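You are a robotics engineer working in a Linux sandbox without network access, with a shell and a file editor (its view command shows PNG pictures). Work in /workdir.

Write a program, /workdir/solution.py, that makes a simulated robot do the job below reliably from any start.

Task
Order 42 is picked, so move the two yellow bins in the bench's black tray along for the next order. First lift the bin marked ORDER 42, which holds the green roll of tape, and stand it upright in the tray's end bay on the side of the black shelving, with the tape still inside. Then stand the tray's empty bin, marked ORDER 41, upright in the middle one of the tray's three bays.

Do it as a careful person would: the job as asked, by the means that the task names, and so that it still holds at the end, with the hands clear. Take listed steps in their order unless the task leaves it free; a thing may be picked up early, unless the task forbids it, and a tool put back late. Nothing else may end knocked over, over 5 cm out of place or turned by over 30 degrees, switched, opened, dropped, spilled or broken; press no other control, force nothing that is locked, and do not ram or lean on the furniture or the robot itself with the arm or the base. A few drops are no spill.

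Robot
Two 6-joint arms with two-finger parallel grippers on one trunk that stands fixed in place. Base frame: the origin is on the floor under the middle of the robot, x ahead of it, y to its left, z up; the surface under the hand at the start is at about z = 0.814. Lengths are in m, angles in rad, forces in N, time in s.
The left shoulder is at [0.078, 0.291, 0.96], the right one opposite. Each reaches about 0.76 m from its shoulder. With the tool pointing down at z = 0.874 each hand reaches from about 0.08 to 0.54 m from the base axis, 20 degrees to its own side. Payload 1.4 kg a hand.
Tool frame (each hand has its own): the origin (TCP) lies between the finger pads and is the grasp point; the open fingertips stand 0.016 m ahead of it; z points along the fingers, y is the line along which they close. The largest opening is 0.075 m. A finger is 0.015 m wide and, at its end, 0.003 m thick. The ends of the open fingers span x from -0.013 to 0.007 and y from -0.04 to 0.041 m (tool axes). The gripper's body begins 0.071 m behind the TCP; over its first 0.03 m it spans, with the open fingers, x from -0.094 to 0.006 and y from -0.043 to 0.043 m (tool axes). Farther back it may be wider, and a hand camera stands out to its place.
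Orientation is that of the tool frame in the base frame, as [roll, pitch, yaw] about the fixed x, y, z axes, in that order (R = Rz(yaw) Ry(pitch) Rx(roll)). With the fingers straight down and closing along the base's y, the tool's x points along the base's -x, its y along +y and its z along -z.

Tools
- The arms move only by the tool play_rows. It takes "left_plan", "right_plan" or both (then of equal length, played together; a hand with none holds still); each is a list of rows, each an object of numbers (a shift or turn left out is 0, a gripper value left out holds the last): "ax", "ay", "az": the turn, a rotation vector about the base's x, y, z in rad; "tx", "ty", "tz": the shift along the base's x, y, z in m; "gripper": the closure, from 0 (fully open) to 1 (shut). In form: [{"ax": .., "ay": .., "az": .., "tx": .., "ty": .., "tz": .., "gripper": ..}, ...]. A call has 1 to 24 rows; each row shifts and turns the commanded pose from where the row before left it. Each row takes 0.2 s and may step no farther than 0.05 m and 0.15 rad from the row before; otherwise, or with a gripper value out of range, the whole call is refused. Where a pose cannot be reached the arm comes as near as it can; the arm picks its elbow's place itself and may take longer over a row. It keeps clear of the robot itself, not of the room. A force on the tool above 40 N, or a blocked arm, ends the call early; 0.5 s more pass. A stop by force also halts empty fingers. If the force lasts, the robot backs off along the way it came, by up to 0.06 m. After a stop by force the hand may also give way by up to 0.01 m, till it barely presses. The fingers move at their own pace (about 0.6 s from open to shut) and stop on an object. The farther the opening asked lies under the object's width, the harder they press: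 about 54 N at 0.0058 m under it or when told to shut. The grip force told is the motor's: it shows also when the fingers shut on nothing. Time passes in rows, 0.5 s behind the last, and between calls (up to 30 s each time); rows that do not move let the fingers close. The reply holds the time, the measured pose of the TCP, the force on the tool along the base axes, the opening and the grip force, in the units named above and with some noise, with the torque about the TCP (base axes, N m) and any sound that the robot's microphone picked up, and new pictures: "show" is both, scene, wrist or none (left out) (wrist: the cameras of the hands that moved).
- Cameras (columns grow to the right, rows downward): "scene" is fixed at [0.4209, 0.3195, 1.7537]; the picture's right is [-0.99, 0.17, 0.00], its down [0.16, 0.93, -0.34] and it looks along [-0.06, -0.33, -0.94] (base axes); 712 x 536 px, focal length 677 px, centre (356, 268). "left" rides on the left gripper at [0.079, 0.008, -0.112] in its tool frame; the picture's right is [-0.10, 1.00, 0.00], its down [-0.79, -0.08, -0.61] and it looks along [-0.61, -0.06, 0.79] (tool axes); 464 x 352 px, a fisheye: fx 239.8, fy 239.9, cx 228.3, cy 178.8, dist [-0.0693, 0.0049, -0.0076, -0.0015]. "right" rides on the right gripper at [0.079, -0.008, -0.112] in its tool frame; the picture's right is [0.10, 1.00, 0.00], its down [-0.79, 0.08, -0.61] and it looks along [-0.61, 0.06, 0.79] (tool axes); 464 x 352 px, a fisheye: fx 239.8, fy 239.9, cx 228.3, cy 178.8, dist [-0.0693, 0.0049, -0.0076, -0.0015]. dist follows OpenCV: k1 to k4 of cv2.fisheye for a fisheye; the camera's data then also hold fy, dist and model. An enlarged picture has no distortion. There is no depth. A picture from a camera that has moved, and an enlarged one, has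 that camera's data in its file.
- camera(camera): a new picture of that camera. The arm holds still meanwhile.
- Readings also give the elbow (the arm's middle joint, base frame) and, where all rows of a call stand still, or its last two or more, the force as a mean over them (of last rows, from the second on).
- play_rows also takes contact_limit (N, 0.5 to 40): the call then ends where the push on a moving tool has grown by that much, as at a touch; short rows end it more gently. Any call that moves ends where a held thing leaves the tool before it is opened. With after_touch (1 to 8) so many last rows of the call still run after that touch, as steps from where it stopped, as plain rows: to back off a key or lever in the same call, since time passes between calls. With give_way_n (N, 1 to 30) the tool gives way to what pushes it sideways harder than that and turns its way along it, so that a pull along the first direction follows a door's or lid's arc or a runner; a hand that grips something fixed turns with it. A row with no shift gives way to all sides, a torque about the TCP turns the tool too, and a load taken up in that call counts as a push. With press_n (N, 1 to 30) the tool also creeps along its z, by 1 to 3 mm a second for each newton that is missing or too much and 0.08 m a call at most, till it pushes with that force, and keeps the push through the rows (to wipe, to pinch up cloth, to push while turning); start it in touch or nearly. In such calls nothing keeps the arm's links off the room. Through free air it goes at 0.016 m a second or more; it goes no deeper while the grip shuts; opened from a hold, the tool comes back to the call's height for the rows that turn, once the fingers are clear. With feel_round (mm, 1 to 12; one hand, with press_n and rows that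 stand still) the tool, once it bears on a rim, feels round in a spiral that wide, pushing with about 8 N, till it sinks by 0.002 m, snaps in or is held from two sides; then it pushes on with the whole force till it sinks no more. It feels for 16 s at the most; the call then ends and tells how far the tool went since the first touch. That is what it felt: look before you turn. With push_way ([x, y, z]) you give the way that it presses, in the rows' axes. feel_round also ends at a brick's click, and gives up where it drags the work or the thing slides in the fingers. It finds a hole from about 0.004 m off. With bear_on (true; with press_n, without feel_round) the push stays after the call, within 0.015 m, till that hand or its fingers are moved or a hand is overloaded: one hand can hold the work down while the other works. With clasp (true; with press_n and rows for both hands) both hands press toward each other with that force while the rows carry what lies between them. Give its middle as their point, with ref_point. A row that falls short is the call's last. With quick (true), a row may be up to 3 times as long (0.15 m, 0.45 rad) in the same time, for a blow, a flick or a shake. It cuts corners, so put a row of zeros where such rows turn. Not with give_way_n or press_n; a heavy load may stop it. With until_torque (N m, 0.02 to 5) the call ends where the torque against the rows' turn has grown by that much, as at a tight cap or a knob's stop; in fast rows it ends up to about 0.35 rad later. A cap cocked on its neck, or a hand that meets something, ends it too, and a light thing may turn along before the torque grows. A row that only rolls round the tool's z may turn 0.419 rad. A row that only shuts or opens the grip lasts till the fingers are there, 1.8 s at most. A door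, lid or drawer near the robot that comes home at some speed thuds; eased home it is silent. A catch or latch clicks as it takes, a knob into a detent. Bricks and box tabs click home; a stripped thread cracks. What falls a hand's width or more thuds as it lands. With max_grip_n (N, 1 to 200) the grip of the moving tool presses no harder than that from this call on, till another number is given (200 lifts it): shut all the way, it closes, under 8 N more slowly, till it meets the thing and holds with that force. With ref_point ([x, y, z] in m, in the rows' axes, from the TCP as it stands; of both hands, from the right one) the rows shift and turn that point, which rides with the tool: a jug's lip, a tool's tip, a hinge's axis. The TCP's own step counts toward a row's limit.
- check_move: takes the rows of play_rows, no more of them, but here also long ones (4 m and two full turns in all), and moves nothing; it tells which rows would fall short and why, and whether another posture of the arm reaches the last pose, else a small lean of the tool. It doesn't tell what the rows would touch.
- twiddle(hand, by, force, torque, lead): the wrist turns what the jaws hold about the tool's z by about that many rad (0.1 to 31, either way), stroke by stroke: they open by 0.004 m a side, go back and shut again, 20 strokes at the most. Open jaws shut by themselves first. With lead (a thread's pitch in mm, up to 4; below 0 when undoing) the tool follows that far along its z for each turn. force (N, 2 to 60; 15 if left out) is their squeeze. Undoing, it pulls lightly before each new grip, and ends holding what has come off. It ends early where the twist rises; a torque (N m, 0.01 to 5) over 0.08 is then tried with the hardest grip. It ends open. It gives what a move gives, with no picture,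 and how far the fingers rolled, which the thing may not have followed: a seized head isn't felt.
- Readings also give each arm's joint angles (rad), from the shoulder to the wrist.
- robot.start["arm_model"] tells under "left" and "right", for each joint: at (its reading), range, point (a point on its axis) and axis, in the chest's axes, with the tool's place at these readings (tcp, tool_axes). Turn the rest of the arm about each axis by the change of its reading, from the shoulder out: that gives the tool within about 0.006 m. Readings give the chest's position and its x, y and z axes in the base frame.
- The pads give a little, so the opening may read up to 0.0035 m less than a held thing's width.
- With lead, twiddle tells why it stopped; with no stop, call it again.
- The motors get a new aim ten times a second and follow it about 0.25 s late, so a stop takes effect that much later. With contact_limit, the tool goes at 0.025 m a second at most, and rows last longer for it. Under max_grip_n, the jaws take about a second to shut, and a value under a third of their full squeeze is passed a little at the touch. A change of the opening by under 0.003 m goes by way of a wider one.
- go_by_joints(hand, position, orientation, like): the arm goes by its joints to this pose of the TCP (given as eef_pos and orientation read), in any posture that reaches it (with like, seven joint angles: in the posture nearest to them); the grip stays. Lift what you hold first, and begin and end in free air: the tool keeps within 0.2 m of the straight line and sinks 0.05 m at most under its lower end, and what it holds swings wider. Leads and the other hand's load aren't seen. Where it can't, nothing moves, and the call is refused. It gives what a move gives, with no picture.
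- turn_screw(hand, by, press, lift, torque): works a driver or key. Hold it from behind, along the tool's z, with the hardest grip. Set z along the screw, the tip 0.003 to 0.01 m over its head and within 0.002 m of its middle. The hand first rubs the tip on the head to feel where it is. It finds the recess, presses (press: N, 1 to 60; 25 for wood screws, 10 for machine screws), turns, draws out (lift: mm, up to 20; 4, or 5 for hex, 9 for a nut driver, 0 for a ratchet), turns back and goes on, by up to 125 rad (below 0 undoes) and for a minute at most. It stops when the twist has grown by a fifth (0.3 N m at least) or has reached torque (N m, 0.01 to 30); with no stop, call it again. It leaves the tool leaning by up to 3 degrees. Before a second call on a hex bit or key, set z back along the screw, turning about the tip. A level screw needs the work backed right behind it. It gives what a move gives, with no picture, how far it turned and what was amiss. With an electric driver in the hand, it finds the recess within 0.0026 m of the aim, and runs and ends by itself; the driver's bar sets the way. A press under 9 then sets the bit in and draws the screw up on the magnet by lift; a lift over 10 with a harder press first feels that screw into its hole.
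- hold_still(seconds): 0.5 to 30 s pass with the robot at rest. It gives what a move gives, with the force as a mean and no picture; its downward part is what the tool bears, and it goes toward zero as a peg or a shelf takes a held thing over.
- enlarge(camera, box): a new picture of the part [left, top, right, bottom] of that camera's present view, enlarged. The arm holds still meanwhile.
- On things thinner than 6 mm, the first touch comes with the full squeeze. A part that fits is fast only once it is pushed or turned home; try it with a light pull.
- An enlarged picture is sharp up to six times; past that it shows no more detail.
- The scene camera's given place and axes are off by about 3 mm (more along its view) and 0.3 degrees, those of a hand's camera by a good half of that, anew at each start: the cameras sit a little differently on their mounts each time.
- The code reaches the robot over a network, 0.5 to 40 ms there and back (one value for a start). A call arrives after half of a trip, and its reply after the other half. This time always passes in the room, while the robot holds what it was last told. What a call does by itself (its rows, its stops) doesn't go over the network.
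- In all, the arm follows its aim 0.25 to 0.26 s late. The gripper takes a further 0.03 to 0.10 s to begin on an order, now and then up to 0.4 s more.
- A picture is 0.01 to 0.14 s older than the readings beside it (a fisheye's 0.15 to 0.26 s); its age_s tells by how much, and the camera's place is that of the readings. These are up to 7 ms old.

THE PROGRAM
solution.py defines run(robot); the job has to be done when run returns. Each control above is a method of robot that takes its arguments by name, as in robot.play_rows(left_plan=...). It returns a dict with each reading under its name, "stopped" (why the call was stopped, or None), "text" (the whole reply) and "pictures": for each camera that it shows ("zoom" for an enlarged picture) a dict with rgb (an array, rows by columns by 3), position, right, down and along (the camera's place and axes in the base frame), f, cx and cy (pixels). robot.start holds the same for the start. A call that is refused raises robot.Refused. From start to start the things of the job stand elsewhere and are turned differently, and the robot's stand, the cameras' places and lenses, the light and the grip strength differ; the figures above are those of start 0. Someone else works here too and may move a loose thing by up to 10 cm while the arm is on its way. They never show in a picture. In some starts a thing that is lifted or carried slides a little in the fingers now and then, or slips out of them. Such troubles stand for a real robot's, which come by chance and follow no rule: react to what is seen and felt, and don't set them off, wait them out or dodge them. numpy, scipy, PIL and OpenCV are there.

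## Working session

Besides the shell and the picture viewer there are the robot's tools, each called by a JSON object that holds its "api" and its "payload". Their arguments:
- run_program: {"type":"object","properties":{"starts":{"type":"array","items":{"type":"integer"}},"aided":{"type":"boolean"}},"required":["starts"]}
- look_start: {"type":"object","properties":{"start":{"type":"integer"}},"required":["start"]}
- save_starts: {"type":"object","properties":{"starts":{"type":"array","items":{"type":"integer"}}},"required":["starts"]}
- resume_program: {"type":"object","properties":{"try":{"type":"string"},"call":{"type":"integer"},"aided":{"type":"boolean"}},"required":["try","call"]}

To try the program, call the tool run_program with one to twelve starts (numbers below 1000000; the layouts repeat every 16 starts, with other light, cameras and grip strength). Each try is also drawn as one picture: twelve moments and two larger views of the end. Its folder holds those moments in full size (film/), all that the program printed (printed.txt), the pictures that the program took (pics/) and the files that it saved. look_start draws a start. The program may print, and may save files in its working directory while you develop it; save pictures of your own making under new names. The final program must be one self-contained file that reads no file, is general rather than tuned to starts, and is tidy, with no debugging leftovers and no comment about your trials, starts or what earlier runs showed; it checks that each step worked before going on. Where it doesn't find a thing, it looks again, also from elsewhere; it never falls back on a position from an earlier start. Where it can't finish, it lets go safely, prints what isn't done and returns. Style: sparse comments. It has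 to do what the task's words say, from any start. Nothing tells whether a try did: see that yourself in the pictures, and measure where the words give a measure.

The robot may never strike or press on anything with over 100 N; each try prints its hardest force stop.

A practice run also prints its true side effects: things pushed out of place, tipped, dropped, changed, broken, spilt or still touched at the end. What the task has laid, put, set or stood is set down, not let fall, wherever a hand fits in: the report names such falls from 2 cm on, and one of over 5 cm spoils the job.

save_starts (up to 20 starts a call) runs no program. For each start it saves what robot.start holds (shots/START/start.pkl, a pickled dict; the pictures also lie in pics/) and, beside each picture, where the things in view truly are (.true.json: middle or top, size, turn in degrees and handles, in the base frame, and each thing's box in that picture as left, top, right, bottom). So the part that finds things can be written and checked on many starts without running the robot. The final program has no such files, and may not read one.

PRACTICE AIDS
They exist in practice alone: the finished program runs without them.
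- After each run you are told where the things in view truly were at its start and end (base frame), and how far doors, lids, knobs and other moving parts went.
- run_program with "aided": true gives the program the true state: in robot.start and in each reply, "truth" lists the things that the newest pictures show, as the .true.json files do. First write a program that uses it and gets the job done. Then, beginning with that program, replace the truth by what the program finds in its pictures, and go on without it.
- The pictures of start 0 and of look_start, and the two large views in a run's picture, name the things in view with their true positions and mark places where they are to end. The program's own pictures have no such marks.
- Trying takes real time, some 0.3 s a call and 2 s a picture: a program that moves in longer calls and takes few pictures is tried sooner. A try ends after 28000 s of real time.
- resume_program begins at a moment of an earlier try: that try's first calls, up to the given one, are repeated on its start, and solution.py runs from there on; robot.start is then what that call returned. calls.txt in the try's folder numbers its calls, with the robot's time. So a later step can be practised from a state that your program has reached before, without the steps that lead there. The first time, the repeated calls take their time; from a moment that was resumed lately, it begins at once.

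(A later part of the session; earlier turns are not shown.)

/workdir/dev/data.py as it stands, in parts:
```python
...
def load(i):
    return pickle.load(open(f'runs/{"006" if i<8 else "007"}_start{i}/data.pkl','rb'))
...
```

```bash
cd /workdir; cat runs/009_start5/printed.txt | head -40; echo; head -22 runs/009_start2/printed.txt
```

```text
survey #5 t=5 est [560 -34 878] y0.7 t0.0 f0 TRUE d[0 0 1] y1 t0 f0 in bay frame [29 174 0 | 0.0 -0.0 0.5] True 0.97 0.95 0.98 1.00
survey #5 t=5 est [561 134 878] y0.3 t0.0 f0 TRUE d[-1  1  1] y0 t0 f0 in bay frame [30 173 0 | 0.0 -0.0 0.1] True 0.97 0.95 0.98 1.00
sight  #7 t=10 est [560 -34 878] y0.7 t0.0 f0 TRUE d[0 0 1] y1 t0 f0 err[0 0 0 | 0.0 0.0 0.0] lag[1 2 -2 | -0.3 0.7 0.2] gap75.0 new[-3 -4 -0 | -0.0 2.1 -2.4] 1.00
sight  #11 t=15 est [560 -34 878] y0.7 t0.0 f0 TRUE d[0 0 1] y1 t0 f0 err[-3 -4 -0 | -0.0 2.1 -2.4] lag[1 -0 -8 | -0.0 0.7 0.0] gap75.0 new[-3 -4 -1 | 0.0 2.3 -2.5] 0.97
take   #14 t=18 est [560 -34 878] y0.7 t0.0 f0 TRUE d[-1 -3  0] y2 t1 f0 err[-3 -4 -1 | 0.0 2.3 -2.5] lag[-1 -3 -6 | -1.0 0.6 0.2] gap9.9 grasp[-8 -63 101 | 0.9 -22.0 -0.4] 0.97 1.00
track  #19 t=22 est [542 -37 921] y-0.4 t2.3 f38 TRUE d[-4 -1  9] y1 t2 f31 err[5 -6 -1 | 0.5 0.7 -1.7] lag[5 6 19 | 2.3 -2.6 0.0] gap9.8 grasp[4 -63 93 | 1.7 -21.3 0.4] 0.71 0.69 0.66
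track  #24 t=28 est [544 -31 912] y0.8 t0.7 f33 TRUE d[-3 -2 11] y1 t3 f16 err[6 -3 -1 | -0.0 1.1 -1.6] lag[4 3 15 | 2.0 -1.9 0.0] gap9.8 grasp[6 -61 94 | 0.9 -20.5 0.2] 0.71 0.73 0.73
track  #28 t=34 est [ 541 -117  903] y0.3 t2.8 f20 TRUE d[-1  1  1] y1 t4 f15 err[8 1 -1 | -0.9 1.4 -0.7] lag[5 3 20 | 2.0 -3.2 0.1] gap9.8 grasp[3 -63 100 | 1.8 -21.7 0.7] 0.89 0.91
track! #30 t=36 est [ 541 -117  903] y0.3 t2.8 f20 TRUE d[  2   5 -10] y0 t1 f33 err[8 1 -1 | -0.9 1.4 -0.7] lag[6 3 19 | 2.1 -3.0 0.3] gap9.8 0.51 0.54
set_down#33 t=41 est [ 543 -117  881] y0.6 t3.3 f-3 TRUE d[  1   6 -12] y0 t1 f13 err[8 1 -1 | -0.9 1.4 -0.7] lag[3 2 -0 | 0.5 -0.3 -0.0] gap9.8 F[-5.6, -2.0, -0.7]
Looking again: ORDER 42 cannot be made out in the fingers.
survey #40 t=49 est [ 544 -121  878] y0.4 t0.1 f1 TRUE d[  2   2 -13] y0 t0 f14 in bay frame [13 87 1 | 0.0 -0.0 0.3] True 0.99 0.70 0.97 0.97
survey #40 t=49 est [561 134 878] y0.3 t0.0 f0 TRUE d[-1  1  1] y0 t0 f0 in bay frame [30 173 0 | 0.0 -0.0 0.1] True 0.99 0.70 0.97 0.97
sight  #42 t=53 est [ 544 -121  878] y0.4 t0.1 f1 TRUE d[  2   2 -13] y0 t0 f14 err[8 1 -1 | -0.9 1.4 -0.7] lag[3 1 -2 | -0.1 0.5 0.1] gap74.7 new[-2 -1 -13 | 0.4 2.1 -2.6] 0.99
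sight  #46 t=58 est [ 544 -121  878] y0.4 t0.1 f1 TRUE d[  2   2 -13] y0 t0 f14 err[-2 -1 -13 | 0.4 2.1 -2.6] lag[0 -1 -8 | 0.0 0.8 0.0] gap74.7 new[-3 -1 -14 | 0.9 1.9 -2.4] 0.99
take   #49 t=61 est [ 544 -121  878] y0.4 t0.1 f1 TRUE d[  2   1 -13] y1 t1 f12 err[-3 -1 -14 | 0.9 1.9 -2.4] lag[1 -4 -6 | -0.9 0.9 0.3] gap10.0 grasp[-10 -63 101 | 0.9 -22.2 -0.4] 0.99 0.77
track! #54 t=67 est [ 544 -121  878] y0.4 t0.1 f1 TRUE d[  9   4 -44] y0 t2 f40 err[-3 -1 -14 | 0.9 1.9 -2.4] lag[5 5 17 | 2.1 -2.7 0.3] gap9.9 0.60 0.44
set_down#57 t=71 est [ 540 -122  868] y0.6 t1.9 f-13 TRUE d[  7   3 -45] y1 t4 f28 err[-3 -1 -14 | 0.9 1.9 -2.4] lag[6 4 6 | 1.3 -1.3 0.1] gap9.9 F[-9.0, -2.4, -4.1]
Looking again: ORDER 42 cannot be made out in the fingers.
survey #64 t=78 est [ 527 -140  890] y0.7 t10.8 f2 TRUE d[0 1 0] y1 t11 f-1 in bay frame [-4 79 14 | 10.8 -0.0 0.5] True 0.97 0.97 0.97
survey #64 t=78 est [561 134 878] y0.3 t0.0 f0 TRUE d[-1  1  1] y0 t0 f0 in bay frame [30 173 0 | 0.0 -0.0 0.1] True 0.97 0.97 0.97
sight  #66 t=84 est [ 527 -140  890] y0.7 t10.8 f2 TRUE d[0 1 0] y1 t11 f-1 err[-3 -1 -14 | 0.9 1.9 -2.4] lag[2 -1 -2 | 0.5 0.8 -0.1] gap74.8 new[-4 -1 1 | 1.0 2.3 -1.5] 0.96
sight  #70 t=90 est [ 527 -140  890] y0.7 t10.8 f2 TRUE d[0 1 0] y1 t11 f-1 err[-4 -1 1 | 1.0 2.3 -1.5] lag[1 3 -7 | -0.2 0.7 -0.2] gap74.8 new[-4 -5 0 | 1.4 2.0 -1.2] 0.99
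take   #74 t=94 est [ 527 -140  890] y0.7 t10.8 f2 TRUE d[ 0 -1  0] y1 t9 f2 err[-4 -5 0 | 1.4 2.0 -1.2] lag[1 -0 -4 | -0.5 0.5 -0.3] gap10.1 grasp[-9 -64 102 | 0.3 -22.0 -0.1] 0.99 0.96
track  #80 t=100 est [ 530 -128  905] y-0.5 t3.5 f24 TRUE d[-1  0  2] y0 t4 f21 err[-3 -3 0 | 0.2 2.0 -1.9] lag[6 5 20 | 2.2 -3.1 0.3] gap9.8 grasp[-8 -64 101 | 2.3 -21.8 -0.7] 0.89 1.00
track  #86 t=106 est [ 527 -126  916] y0.2 t1.1 f36 TRUE d[-1  1  2] y0 t0 f37 err[0 -0 0 | -0.4 2.6 -1.4] lag[9 3 9 | 1.7 -1.7 0.2] gap9.8 grasp[-3 -64 100 | 2.4 -20.5 -0.3] 0.78 0.69 0.91
track  #92 t=114 est [ 529 -207  918] y0.5 t1.0 f39 TRUE d[-2  0  7] y1 t2 f29 err[3 1 -1 | -0.0 3.1 -1.3] lag[5 3 16 | 1.4 -2.3 0.3] gap9.8 grasp[-1 -64 94 | 2.3 -20.6 -0.4] 0.74 0.82 0.84
track  #95 t=117 est [ 530 -208  912] y0.4 t1.0 f32 TRUE d[-1  0  6] y0 t1 f26 err[6 0 -2 | -0.2 2.4 -1.2] lag[6 2 16 | 1.1 -2.8 -0.0] gap9.8 grasp[2 -63 94 | 2.1 -21.7 -0.1] 0.78 0.81 0.97
set_down#102 t=127 est [ 532 -208  882] y0.5 t0.6 f3 TRUE d[-1  1  5] y0 t0 f0 err[6 0 -2 | -0.2 2.4 -1.2] lag[4 1 -2 | 0.1 0.0 -0.1] gap9.8 F[-6.4, -1.0, -2.1]
survey #109 t=135 est [ 533 -208  878] y0.3 t0.1 f0 TRUE d[0 1 1] y0 t0 f0 in bay frame [2 -0 0 | -0.1 -0.0 0.1] True 1.00 1.00 0.97 0.97
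survey #109 t=135 est [561 134 878] y0.3 t0.0 f0 TRUE d[-1  1  1] y0 t0 f0 in bay frame [30 173 0 | 0.0 -0.0 0.1] True 1.00 1.00 0.97 0.97
sight  #111 t=138 est [561 134 878] y0.3 t0.0 f0 TRUE d[-1  1  1] y0 t0 f0 err[0 0 0 | 0.0 0.0 0.0] lag[2 1 -0 | 0.2 0.2 0.3] gap75.2 new[0 2 3 | 0.3 -1.5 -1.7] 0.99
sight  #115 t=144 est [561 134 878] y0.3 t0.0 f0 TRUE d[-1  1  1] y0 t0 f0 err[0 2 3 | 0.3 -1.5 -1.7] lag[-0 1 -8 | 0.0 0.9 -0.0] gap75.2 new[0 -1 3 | 0.4 -1.6 -1.9] 0.96
take   #118 t=147 est [561 134 878] y0.3 t0.0 f0 TRUE d[-1  2  0] y0 t0 f0 err[0 -1 3 | 0.4 -1.6 -1.9] lag[-1 3 -6 | 0.9 0.8 -0.1] gap10.4 grasp[-19 64 101 | -0.8 -26.0 0.3] 0.96 0.97
track  #124 t=152 est [545 140 909] y0.2 t3.2 f27 TRUE d[-1  1  1] y0 t4 f25 err[1 -0 4 | 1.2 -1.6 -2.0] lag[8 -6 19 | -2.0 -3.8 0.2] gap10.4 grasp[-19 63 102 | -2.6 -25.7 0.4] 0.86 0.99
track  #128 t=156 est [546 131 914] y0.1 t0.6 f35 TRUE d[0 1 1] y0 t1 f34 err[-1 -2 4 | 1.2 -1.7 -2.1] lag[6 -3 17 | -2.0 -2.8 0.2] gap10.4 grasp[-20 63 102 | -2.8 -25.7 0.6] 0.85 0.97
track  #133 t=162 est [539  49 912] y0.4 t0.3 f34 TRUE d[-1  1  2] y0 t1 f31 err[0 -1 4 | 1.0 -1.8 -1.8] lag[7 -7 9 | -1.5 -2.2 0.1] gap10.4 grasp[-20 62 102 | -2.8 -25.9 0.6] 0.83 0.99
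track  #136 t=166 est [531 -42 913] y0.1 t0.1 f35 TRUE d[-1  0  2] y0 t1 f32 err[1 -2 4 | 0.6 -1.7 -1.9] lag[6 -6 9 | -1.7 -2.0 0.1] gap10.4 grasp[-19 62 102 | -3.0 -25.8 0.7] 0.87 0.97
set_down#139 t=170 est [535 -46 879] y0.1 t0.5 f1 TRUE d[-1  0  1] y0 t0 f0 err[1 -2 4 | 0.6 -1.7 -1.9] lag[2 -2 -1 | -0.1 -0.2 0.1] gap10.4 F[-5.0, 2.8, -1.2]
survey #146 t=178 est [ 533 -208  878] y0.3 t0.0 f0 TRUE d[0 1 1] y0 t0 f0 in bay frame [2 -0 0 | -0.0 -0.0 0.1] True 0.99 1.00 1.00 1.00

survey #5 t=4 est [395  66 878] y0.9 t0.0 f0 TRUE d[-3  0  1] y1 t0 f0 in bay frame [-32 174 0 | -0.0 -0.0 0.7] True 0.97 0.97 0.93 0.90
survey #5 t=4 est [396 234 878] y0.5 t0.0 f0 TRUE d[-3  1  1] y0 t0 f0 in bay frame [-31 174 0 | 0.0 -0.0 0.3] True 0.97 0.97 0.93 0.90
sight  #7 t=8 est [395  66 878] y0.9 t0.0 f0 TRUE d[-3  0  1] y1 t0 f0 err[0 0 0 | 0.0 0.0 0.0] lag[1 2 -2 | -0.4 0.1 -0.2] gap75.0 new[-4 3 -2 | 0.6 0.1 -0.0] 0.93
sight  #11 t=13 est [395  66 878] y0.9 t0.0 f0 TRUE d[-3  0  1] y1 t0 f0 err[-4 3 -2 | 0.6 0.1 -0.0] lag[0 -0 -6 | -0.2 0.6 0.2] gap75.0 new[-3 3 0 | 0.5 0.6 0.4] 0.99
take   #14 t=16 est [395  66 878] y0.9 t0.0 f0 TRUE d[-4  1  0] y1 t1 f0 err[-3 3 0 | 0.5 0.6 0.4] lag[-0 -2 -1 | -0.6 0.2 -0.1] gap9.8 grasp[-9 -63 99 | 0.5 -21.7 0.2] 0.99 0.74
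track  #20 t=22 est [412  64 907] y0.4 t3.1 f26 TRUE d[-3  0  1] y1 t3 f25 err[-3 3 0 | 0.5 0.6 0.4] lag[6 6 15 | 2.8 -2.5 -0.4] gap9.6 grasp[-9 -62 97 | 3.1 -21.8 -0.4] 0.69 0.66 0.14
track  #23 t=25 est [412  65 914] y0.2 t1.3 f35 TRUE d[-2 -1  4] y1 t1 f31 err[-3 3 0 | 0.5 0.6 0.4] lag[6 8 17 | 3.3 -2.1 -0.5] gap9.6 grasp[-10 -63 93 | 2.6 -23.5 -0.3] 0.80 0.75 0.32
track  #27 t=31 est [418 -19 911] y0.6 t2.0 f29 TRUE d[-3  1  1] y1 t2 f27 err[-4 3 1 | 1.0 -0.1 0.9] lag[7 6 15 | 2.6 -2.7 0.2] gap9.6 grasp[-10 -63 96 | 3.6 -22.2 -0.5] 0.86 0.71
track  #31 t=36 est [ 427 -109  920] y0.2 t0.2 f42 TRUE d[-5  0  6] y0 t1 f35 err[-6 3 1 | 1.1 -2.2 0.7] lag[6 4 12 | 2.0 -2.5 0.4] gap9.6 grasp[-11 -62 91 | 3.7 -24.4 -0.6] 0.76 0.81 0.70
track  #34 t=40 est [ 426 -108  909] y-0.2 t2.7 f26 TRUE d[-5  1  1] y0 t1 f29 err[-4 3 2 | 0.7 -1.9 0.3] lag[7 6 10 | 1.8 -2.4 0.1] gap9.6 grasp[-8 -62 97 | 3.4 -21.5 -0.4] 0.80 0.81 0.75
track  #37 t=43 est [ 421 -108  923] y0.1 t2.1 f41 TRUE d[-11   0   9] y1 t1 f34 err[-5 4 3 | 0.5 -3.1 0.5] lag[7 6 8 | 1.9 -1.7 0.0] gap9.6 grasp[-1 -61 90 | 2.9 -21.3 0.1] 0.58 0.79 0.62
track  #40 t=47 est [ 432 -107  905] y0.0 t2.4 f23 TRUE d[-8  0  1] y1 t3 f19 err[-4 3 3 | -0.3 -4.2 0.8] lag[7 5 7 | 1.8 -1.5 0.1] gap9.6 grasp[-3 -63 96 | 4.3 -21.2 0.2] 0.81 0.65
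set_down#43 t=51 est [ 435 -106  884] y0.2 t2.7 f2 TRUE d[-8  0  1] y1 t3 f-2 err[-4 3 3 | -0.3 -4.2 0.8] lag[4 3 1 | 0.6 -0.7 -0.1] gap9.6 F[-4.6, -2.6, -1.5]
survey #50 t=58 est [ 442 -105  878] y0.9 t0.1 f0 TRUE d[-3  1  1] y1 t0 f0 in bay frame [15 3 0 | -0.1 -0.0 0.6] True 0.96 0.94 0.99 0.98
survey #50 t=58 est [396 234 878] y0.5 t0.0 f0 TRUE d[-3  1  1] y0 t0 f0 in bay frame [-31 173 0 | -0.0 -0.0 0.3] True 0.96 0.94 0.99 0.98
sight  #52 t=60 est [396 234 878] y0.5 t0.0 f0 TRUE d[-32  12   1] y0 t0 f0 err[0 0 0 | 0.0 0.0 0.0] lag[4 1 2 | -0.2 -0.3 -0.1] gap74.8 new[-12 2 1 | -0.3 -1.2 -1.4] 0.88
take!  #53 t=60 est [396 234 878] y0.5 t0.0 f0 TRUE d[-32  12   1] y0 t0 f0 err[0 0 0 | 0.0 0.0 0.0] lag[4 1 2 | -0.2 -0.3 -0.1] gap74.8 0.88 0.99
Looking again: ORDER 41 has been moved.
survey #59 t=65 est [ 442 -105  878] y0.9 t0.1 f0 TRUE d[-3  1  1] y1 t0 f0 in bay frame [15 3 0 | -0.1 -0.0 0.6] True 0.96 0.94 0.99 0.99
survey #59 t=65 est [424 223 878] y-0.4 t0.0 f0 TRUE d[-4  1  1] y0 t0 f0 in bay frame [-3 162 0 | -0.0 -0.0 -0.6] True 0.96 0.94 0.99 0.99
sight  #61 t=68 est [424 223 878] y-0.4 t0.0 f0 TRUE d[-4  1  1] y0 t0 f0 err[0 0 0 | 0.0 0.0 0.0] lag[4 -0 2 | -0.3 -0.6 -0.1] gap75.0 new[-5 -0 1 | -0.5 -1.3 -1.5] 0.88
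sight  #65 t=74 est [424 223 878] y-0.4 t0.0 f0 TRUE d[-4  1  1] y0 t0 f0 err[-5 -0 1 | -0.5 -1.3 -1.5] lag[-0 1 -5 | 0.1 0.3 0.6] gap75.0 new[-5 -0 1 | -0.6 -1.3 -1.7] 0.99
```

```bash
cd /workdir && for s in 8 14 13 9; do echo == $s; head -11 runs/009_start$s/printed.txt; done
```

```text
== 8
survey #5 t=5 est [503  12 878] y0.7 t0.0 f0 TRUE d[-2 -4  1] y1 t0 f0 in bay frame [-26 175 0 | -0.0 -0.0 0.7] True 1.00 1.00 0.99 0.94
survey #5 t=5 est [505 179 878] y0.3 t0.1 f0 TRUE d[-2 -4  1] y0 t0 f0 in bay frame [-24 174 0 | -0.1 -0.0 0.3] True 1.00 1.00 0.99 0.94
sight  #7 t=9 est [503  12 878] y0.7 t0.0 f0 TRUE d[-2 -4  1] y1 t0 f0 err[0 0 0 | 0.0 0.0 0.0] lag[-2 1 -3 | -0.2 0.5 -0.3] gap75.1 new[-5 -0 0 | -2.9 -1.2 1.4] 0.95
sight  #11 t=15 est [503  12 878] y0.7 t0.0 f0 TRUE d[-2 -4  1] y1 t0 f0 err[-5 -0 0 | -2.9 -1.2 1.4] lag[-1 -1 -8 | -0.1 0.7 0.4] gap75.1 new[-5 -2 -0 | -1.1 -1.0 2.6] 0.95
take   #15 t=19 est [503  12 878] y0.7 t0.0 f0 TRUE d[-3 -2  0] y1 t1 f0 err[-5 -2 -0 | -1.1 -1.0 2.6] lag[-3 -1 -5 | -1.1 0.7 0.0] gap10.3 grasp[-8 -64 103 | 0.8 -22.4 -0.1] 0.95 0.94
track  #21 t=25 est [518   9 911] y0.4 t3.4 f28 TRUE d[-2 -4  0] y0 t3 f28 err[-2 0 0 | -2.2 -1.1 3.3] lag[4 6 16 | 2.4 -2.1 -0.4] gap10.3 grasp[-5 -62 102 | 3.1 -21.8 -0.2] 0.70 0.76 0.73
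track  #25 t=31 est [522 -76 914] y-0.1 t0.6 f35 TRUE d[-2 -4  1] y0 t1 f33 err[-4 -1 2 | -2.5 -0.9 2.9] lag[5 5 19 | 2.1 -3.0 0.2] gap10.3 grasp[-7 -63 102 | 3.4 -21.7 -0.7] 0.65 0.66 0.99
track  #28 t=35 est [ 530 -163  914] y-0.3 t2.2 f31 TRUE d[-2 -4  0] y0 t1 f34 err[-1 -1 0 | -3.7 1.9 2.9] lag[4 4 17 | 1.8 -3.1 0.3] gap10.3 grasp[-3 -62 100 | 3.4 -16.9 -0.7] 0.62 0.71 0.90
set_down#31 t=41 est [ 529 -164  878] y-0.0 t2.2 f-4 TRUE d[-3 -2 -1] y0 t1 f-1 err[-1 -1 0 | -3.7 1.9 2.9] lag[4 5 2 | 0.7 -0.6 0.1] gap10.3 F[-6.6, -1.9, -1.4]
survey #38 t=49 est [ 530 -166  878] y-0.1 t0.1 f0 TRUE d[-2 -5  1] y0 t0 f0 in bay frame [1 -3 1 | -0.1 -0.0 -0.1] True 0.99 1.00 1.00 1.00
survey #38 t=49 est [505 179 878] y0.3 t0.1 f0 TRUE d[-2 -4  1] y0 t0 f0 in bay frame [-24 174 0 | -0.1 -0.0 0.3] True 0.99 1.00 1.00 1.00
== 14
survey #5 t=4 est [453  14 878] y1.3 t0.1 f-0 TRUE d[-1 -2  1] y1 t0 f0 in bay frame [21 171 0 | 0.1 0.0 0.9] True 0.99 0.99 1.00 0.99
survey #5 t=4 est [453 180 878] y0.9 t0.1 f-0 TRUE d[-2 -3  1] y0 t0 f0 in bay frame [22 168 0 | -0.1 0.0 0.5] True 0.99 0.99 1.00 0.99
sight  #7 t=8 est [453  14 878] y1.3 t0.1 f-0 TRUE d[-1 -2  1] y1 t0 f0 err[0 0 0 | 0.0 0.0 0.0] lag[0 0 -2 | -0.4 0.3 -0.2] gap74.8 new[2 -8 -2 | -2.7 2.3 -2.0] 0.97
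sight  #11 t=13 est [453  14 878] y1.3 t0.1 f-0 TRUE d[-1 -2  1] y1 t0 f0 err[2 -8 -2 | -2.7 2.3 -2.0] lag[0 -2 -7 | -0.2 0.4 0.2] gap74.8 new[2 -9 -5 | -1.8 2.4 -1.5] 0.97
take   #13 t=14 est [453  14 878] y1.3 t0.1 f-0 TRUE d[ 0 -3  0] y2 t0 f0 err[2 -9 -5 | -1.8 2.4 -1.5] lag[-0 -4 -4 | -0.9 0.5 0.1] gap9.8 grasp[-9 -63 101 | 1.7 -22.4 -0.0] 0.97 0.97
track  #18 t=19 est [442  10 910] y1.0 t1.8 f30 TRUE d[ 0 -2  1] y1 t2 f28 err[5 -10 -5 | -2.1 2.6 -0.9] lag[5 7 20 | 3.4 -2.8 -0.2] gap9.7 grasp[-8 -63 101 | 2.5 -22.1 -0.4] 0.76 0.76 0.96
track  #23 t=25 est [435 -67 918] y0.9 t0.7 f40 TRUE d[ 0 -2  3] y0 t0 f37 err[4 -6 -6 | -2.8 2.3 -1.0] lag[6 4 11 | 1.9 -2.0 -0.1] gap9.7 grasp[-7 -63 96 | 1.3 -23.0 -0.5] 0.81 0.81
track  #26 t=29 est [ 432 -152  913] y-0.1 t0.8 f33 TRUE d[ 1 -1  4] y-1 t1 f30 err[4 -3 -8 | -2.2 4.1 -1.2] lag[5 3 11 | 1.9 -2.8 0.3] gap9.7 grasp[-6 -63 95 | 1.4 -21.3 -0.7] 0.80 0.93
track  #29 t=32 est [ 432 -157  914] y0.2 t0.6 f36 TRUE d[ 1 -1  5] y0 t0 f31 err[12 3 -10 | -1.3 3.7 -1.5] lag[6 3 11 | 1.8 -3.0 0.2] gap9.7 grasp[2 -58 92 | 2.3 -22.2 -0.8] 0.59 0.59 0.91
set_down#34 t=40 est [ 435 -155  881] y0.6 t0.6 f2 TRUE d[0 0 4] y0 t0 f0 err[12 3 -10 | -1.3 3.7 -1.5] lag[2 1 -1 | 0.0 -0.3 -0.1] gap9.7 F[-6.5, -2.3, -0.7]
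survey #41 t=47 est [ 436 -158  878] y0.7 t0.0 f0 TRUE d[ 1 -3  1] y0 t0 f0 in bay frame [4 -1 0 | 0.0 -0.0 0.3] True 0.99 1.00 0.91 0.91
== 13
survey #5 t=4 est [572  65 877] y0.8 t0.0 f-0 TRUE d[-1 -1  0] y1 t0 f0 in bay frame [39 172 -0 | 0.0 -0.0 0.6] True 0.98 0.98 0.95 0.95
survey #5 t=4 est [573 231 877] y0.4 t0.0 f-0 TRUE d[-1 -2  0] y0 t0 f0 in bay frame [41 170 -0 | 0.0 -0.0 0.3] True 0.98 0.98 0.95 0.95
sight  #7 t=10 est [572  65 877] y0.8 t0.0 f-0 TRUE d[-1 -1  0] y1 t0 f0 err[0 0 0 | 0.0 0.0 0.0] lag[-1 3 -5 | -0.5 0.6 -0.5] gap75.0 new[4 -4 -3 | 0.2 0.5 -3.1] 0.99
sight  #11 t=14 est [572  65 877] y0.8 t0.0 f-0 TRUE d[-1 -1  0] y1 t0 f0 err[4 -4 -3 | 0.2 0.5 -3.1] lag[1 -0 -4 | -0.2 0.2 0.1] gap75.0 new[4 -3 -4 | 1.6 0.8 -2.3] 0.94
take   #14 t=17 est [572  65 877] y0.8 t0.0 f-0 TRUE d[-1 -3 -2] y1 t1 f0 err[4 -3 -4 | 1.6 0.8 -2.3] lag[-1 -3 -0 | -1.3 0.0 0.1] gap9.9 grasp[-28 -62 98 | 1.3 -29.7 -0.1] 0.94 0.95
track  #20 t=23 est [552  65 919] y0.1 t1.4 f39 TRUE d[ 0 -2  0] y0 t2 f38 err[5 -3 -4 | 1.1 0.8 -2.6] lag[7 8 15 | 2.9 -2.6 -0.3] gap9.8 grasp[-28 -64 96 | 2.3 -29.7 -0.7] 0.79 0.80 0.97
track  #24 t=27 est [551  67 912] y0.5 t0.2 f34 TRUE d[ 0 -3  1] y1 t1 f32 err[3 -2 -4 | 1.1 1.1 -2.3] lag[9 5 25 | 3.3 -3.4 -0.6] gap9.8 grasp[-28 -64 96 | 2.6 -29.7 -0.7] 0.87 0.95
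track  #27 t=30 est [543 -21 914] y-0.6 t0.2 f36 TRUE d[ 0 -1 -1] y-1 t0 f38 err[4 -1 -4 | 0.3 0.8 -2.3] lag[9 5 24 | 2.8 -3.6 0.0] gap9.8 grasp[-28 -64 96 | 2.6 -29.8 -0.6] 0.84 0.98
track  #31 t=35 est [ 533 -107  913] y0.2 t0.6 f34 TRUE d[ 1 -1 -3] y0 t1 f37 err[4 -0 -4 | 0.7 1.1 -2.3] lag[9 5 21 | 2.0 -3.8 0.3] gap9.8 grasp[-28 -64 95 | 2.8 -29.7 -0.7] 0.86 1.00
set_down#34 t=39 est [ 532 -107  876] y0.7 t1.2 f-4 TRUE d[-1  0 -3] y0 t1 f-1 err[4 -0 -4 | 0.7 1.1 -2.3] lag[8 4 7 | 0.9 -1.6 -0.1] gap9.8 F[-3.8, -1.7, -1.4]
survey #41 t=47 est [ 534 -108  877] y0.4 t0.0 f-0 TRUE d[ 1 -1  0] y0 t0 f0 in bay frame [0 -0 -0 | -0.0 0.0 0.2] True 1.00 0.99 1.00 0.99
== 9
survey #5 t=4 est [497  16 878] y0.4 t0.0 f0 TRUE d[0 0 1] y1 t0 f0 in bay frame [-34 174 0 | 0.0 0.0 0.7] True 0.99 0.99 0.86 0.87
survey #5 t=4 est [498 184 878] y0.2 t0.0 f0 TRUE d[0 1 1] y0 t0 f0 in bay frame [-34 174 0 | -0.0 -0.0 0.4] True 0.99 0.99 0.86 0.87
sight  #7 t=9 est [497  16 878] y0.4 t0.0 f0 TRUE d[0 0 1] y1 t0 f0 err[0 0 0 | 0.0 0.0 0.0] lag[-0 1 -4 | -0.4 0.3 0.0] gap75.1 new[-5 1 -0 | -3.9 0.8 3.5] 1.00
sight  #11 t=14 est [497  16 878] y0.4 t0.0 f0 TRUE d[0 0 1] y1 t0 f0 err[-5 1 -0 | -3.9 0.8 3.5] lag[1 -2 -7 | -0.3 0.4 0.0] gap75.1 new[-5 -1 -3 | -2.8 0.6 4.8] 0.94
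take   #15 t=19 est [497  16 878] y0.4 t0.0 f0 TRUE d[-1  3  0] y0 t1 f0 err[-5 -1 -3 | -2.8 0.6 4.8] lag[-1 -2 -6 | -1.0 0.5 0.2] gap10.7 grasp[-7 -64 104 | 0.5 -22.3 -0.6] 0.94 1.00
track  #21 t=24 est [515  10 905] y-0.9 t3.1 f23 TRUE d[-1 -1  1] y-1 t4 f21 err[-5 -1 -3 | -3.0 1.0 4.7] lag[5 5 20 | 2.4 -2.6 -0.1] gap10.3 grasp[-7 -62 104 | 3.0 -22.0 -0.8] 0.84 1.00
track  #24 t=26 est [514  15 913] y-0.6 t0.6 f34 TRUE d[-1 -1  3] y0 t1 f30 err[-4 -1 -3 | -2.8 0.9 4.7] lag[5 5 20 | 2.9 -2.7 -0.1] gap10.3 grasp[-6 -62 103 | 3.5 -21.9 -0.6] 0.75 0.76 0.98
track  #27 t=30 est [522 -68 916] y-1.1 t0.3 f38 TRUE d[-1  0  3] y-1 t0 f35 err[-5 1 -1 | -2.9 0.8 4.6] lag[5 4 18 | 2.3 -3.0 0.5] gap10.3 grasp[-6 -61 103 | 3.6 -21.5 -0.6] 0.69 0.70 1.00
track  #30 t=34 est [ 533 -155  917] y-1.0 t4.1 f31 TRUE d[-1 -1  3] y-1 t4 f27 err[-5 2 1 | -3.5 1.1 4.4] lag[6 4 17 | 1.6 -3.2 0.7] gap10.2 grasp[-6 -61 103 | 2.7 -17.0 -0.4] 0.67 0.67 0.96
track  #34 t=39 est [ 532 -158  916] y0.1 t0.6 f38 TRUE d[-2 -1  2] y0 t0 f35 err[-6 2 3 | -3.4 0.7 4.6] lag[5 3 6 | 1.4 -1.2 0.1] gap10.2 grasp[-7 -62 104 | 2.6 -17.3 -0.4] 0.80 0.81 0.96
set_down#37 t=44 est [ 532 -157  880] y0.2 t0.2 f2 TRUE d[-2  0  2] y0 t0 f0 err[-6 2 3 | -3.4 0.7 4.6] lag[4 2 -1 | 0.2 -0.1 -0.1] gap10.2 F[-1.7, -0.9, 0.1]
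```

```bash
cd /workdir && cat dev/draw.py; cat dev/mont.py; ls runs/009_start5 runs/009_start5/pics | head -50
```

```text
from vision import *
import vision
def draw(pic,view,poses,tray=None,scale=1):
    im=np.ascontiguousarray(pic['rgb'][:,:,::-1]).copy()
    m=view.free<0.5; im[m]=(im[m]*0.6+np.array([90,0,0])).astype(np.uint8)
    im=cv2.resize(im,None,fx=scale,fy=scale,interpolation=cv2.INTER_CUBIC)
    def dots(P,col):
        if len(P):
            for u in (view.project(P)+0.5)*scale-0.5: cv2.circle(im,(int(u[0]*16),int(u[1]*16)),12,col,-1,cv2.LINE_AA,4)
    for k,p in enumerate(poses):
        o=[q for j,q in enumerate(poses) if j!=k]
        dots(bin_outline(view,p,o)[0],(0,0,255)); dots(seen_edges(view,p,o,BIN.creases)[0],(255,0,0))
    if tray is not None: dots(place(tray,tray_edges()[0]),(0,255,0))
    return im
def tpose(t):
    return frame((*t['centre'][:2],FLOOR),(0,0,np.radians(t['yaw']+90)))
def fmt(p):
    return f"[{p[0,3]*1000:6.1f} {p[1,3]*1000:6.1f} {p[2,3]*1000:6.1f}] {np.degrees(Rotation.from_matrix(p[:3,:3]).as_rotvec()).round(1)}"
import sys,cv2,numpy as np
out=sys.argv[1]; cols=int(sys.argv[2]); H=int(sys.argv[3]); fs=sys.argv[4:]
gam=1
ims=[]
for f in fs:
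    g=1
    if '@' in f: f,g=f.split('@'); g=float(g)
    im=cv2.imread(f); im=(255*(im/255.)**g).astype(np.uint8)
    im=cv2.resize(im,(int(im.shape[1]*H/im.shape[0]),H),interpolation=cv2.INTER_AREA if H<im.shape[0] else cv2.INTER_CUBIC)
    cv2.putText(im,f.split('/')[-1][:-4],(4,14),0,0.5,(255,0,255),1); ims.append(im)
rows=[np.hstack(ims[i:i+cols]) for i in range(0,len(ims),cols)]
W=max(r.shape[1] for r in rows)
cv2.imwrite(out,np.vstack([np.pad(r,((0,0),(0,W-r.shape[1]),(0,0))) for r in rows]))
runs/009_start5:
calls.txt
film
film.png
log.pkl
pics
printed.txt
solution.py

runs/009_start5/pics:
000_left.json
000_left.png
000_right.json
000_right.png
000_scene.json
000_scene.png
003_scene.json
003_scene.png
004_zoom.json
004_zoom.png
005_zoom.json
005_zoom.png
007_right.json
007_right.png
008_zoom.json
008_zoom.png
012_right.json
012_right.png
013_zoom.json
013_zoom.png
020_right.json
020_right.png
021_zoom.json
021_zoom.png
026_right.json
026_right.png
027_zoom.json
027_zoom.png
031_right.json
031_right.png
032_zoom.json
032_zoom.png
035_right.json
035_right.png
039_zoom.json
039_zoom.png
045_scene.json
045_scene.png
046_zoom.json
046_zoom.png
```

```bash
cd /workdir && python3 - <<'E'
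import pickle
L=pickle.load(open('runs/009_start5/log.pkl','rb'))
for i,(n,kw,r) in enumerate(L[:34]):
    print(i,n,{k:(v if not k.endswith('plan') else len(v)) for k,v in kw.items()},list((r.get('pictures') or {}).keys()), r.get('time'))
print(L[18][2]['truth'])
print({k:v for k,v in L[18][2]['pictures']['right'].items() if k!='rgb'})
E
python3 dev/mont.py /tmp/m.png 3 420 runs/009_start5/pics/{012,020,026,031,035}_right.png $(ls runs/009_start5/pics/*_left.png | tail -1)
```

```text
0 start {} ['scene', 'right', 'left'] 0.0
1 play_rows {'left_plan': 10} [] 2.6
2 play_rows {'right_plan': 9} [] 4.9
3 camera {'camera': 'scene'} ['scene'] None
4 enlarge {'camera': 'scene', 'box': [336, 83, 586, 287]} ['zoom'] None
5 enlarge {'camera': 'scene', 'box': [298, 184, 558, 388]} ['zoom'] None
6 play_rows {'right_plan': 13} [] 9.6
7 camera {'camera': 'right'} ['right'] None
8 enlarge {'camera': 'scene', 'box': [298, 184, 558, 388]} ['zoom'] None
9 play_rows {'right_plan': 7} [] 11.7
10 play_rows {'right_plan': 7, 'contact_limit': 18} [] 14.7
11 camera {'camera': 'right'} ['right'] None
12 enlarge {'camera': 'scene', 'box': [298, 184, 558, 388]} ['zoom'] None
13 play_rows {'right_plan': 4} [] 16.2
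14 play_rows {'right_plan': 2} [] 17.6
15 play_rows {'right_plan': 6} [] 19.3
16 play_rows {'right_plan': 4} [] 20.6
17 play_rows {'right_plan': 4} [] 21.9
18 camera {'camera': 'right'} ['right'] None
19 enlarge {'camera': 'scene', 'box': [275, 167, 550, 386]} ['zoom'] None
20 play_rows {'right_plan': 4} [] 25.1
21 play_rows {'right_plan': 4} [] 26.4
22 play_rows {'right_plan': 4} [] 27.9
23 camera {'camera': 'right'} ['right'] None
24 enlarge {'camera': 'scene', 'box': [283, 173, 554, 384]} ['zoom'] None
25 play_rows {'right_plan': 10} [] 32.4
26 play_rows {'right_plan': 4} [] 33.8
27 camera {'camera': 'right'} ['right'] None
28 enlarge {'camera': 'scene', 'box': [261, 228, 535, 448]} ['zoom'] None
29 play_rows {'right_plan': 4} [] 36.5
30 camera {'camera': 'right'} ['right'] None
31 play_rows {'right_plan': 6} [] 39.6
32 play_rows {'right_plan': 6} [] 41.3
33 enlarge {'camera': 'scene', 'box': [267, 231, 532, 442]} ['zoom'] None
[{'name': 'parts bin', 'centre': [0.546, -0.036, 0.912], 'size': [0.142, 0.269, 0.127], 'yaw': -89.0, 'tilt': 2, 'foot_top_z': [0.845, 0.978]}, {'name': 'right tray bay', 'top': [0.533, -0.206, 0.814], 'size': [0.158, 0.326], 'yaw': -90.0}, {'name': 'parts bin', 'centre': [0.562, 0.133, 0.877], 'size': [0.142, 0.269, 0.127], 'yaw': -90.0, 'tilt': 0, 'foot_top_z': [0.814, 0.941]}, {'name': 'middle tray bay', 'top': [0.533, -0.038, 0.814], 'size': [0.158, 0.326], 'yaw': -90.0}, {'name': 'insulating tape', 'centre': [0.533, -0.038, 0.862], 'size': [0.062, 0.062, 0.019], 'yaw': -90.0, 'tilt': 2, 'foot_top_z': [0.851, 0.873]}, {'name': 'clamp lever', 'centre': [0.93, -0.308, 0.93], 'handles': [[0.926, -0.314, 0.966]], 'moves': 'turns', 'axis': [0.0, -1.0, 0.0], 'pivot': [0.932, -0.295, 0.916], 'now': 0.0, 'shut_open': [0.0, 75.0]}]
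{'position': array([ 0.4212, -0.1052,  1.0222]), 'right': array([-0.125 ,  0.9915, -0.0366]), 'down': array([0.4633, 0.0909, 0.8815]), 'along': array([ 0.8773,  0.0932, -0.4708]), 'f': 239.8, 'cx': 228.3, 'cy': 178.8, 'fy': 239.9, 'dist': array([-0.0693,  0.0049, -0.0076, -0.0015]), 'model': 'fisheye', 'age_s': 0.24}
```

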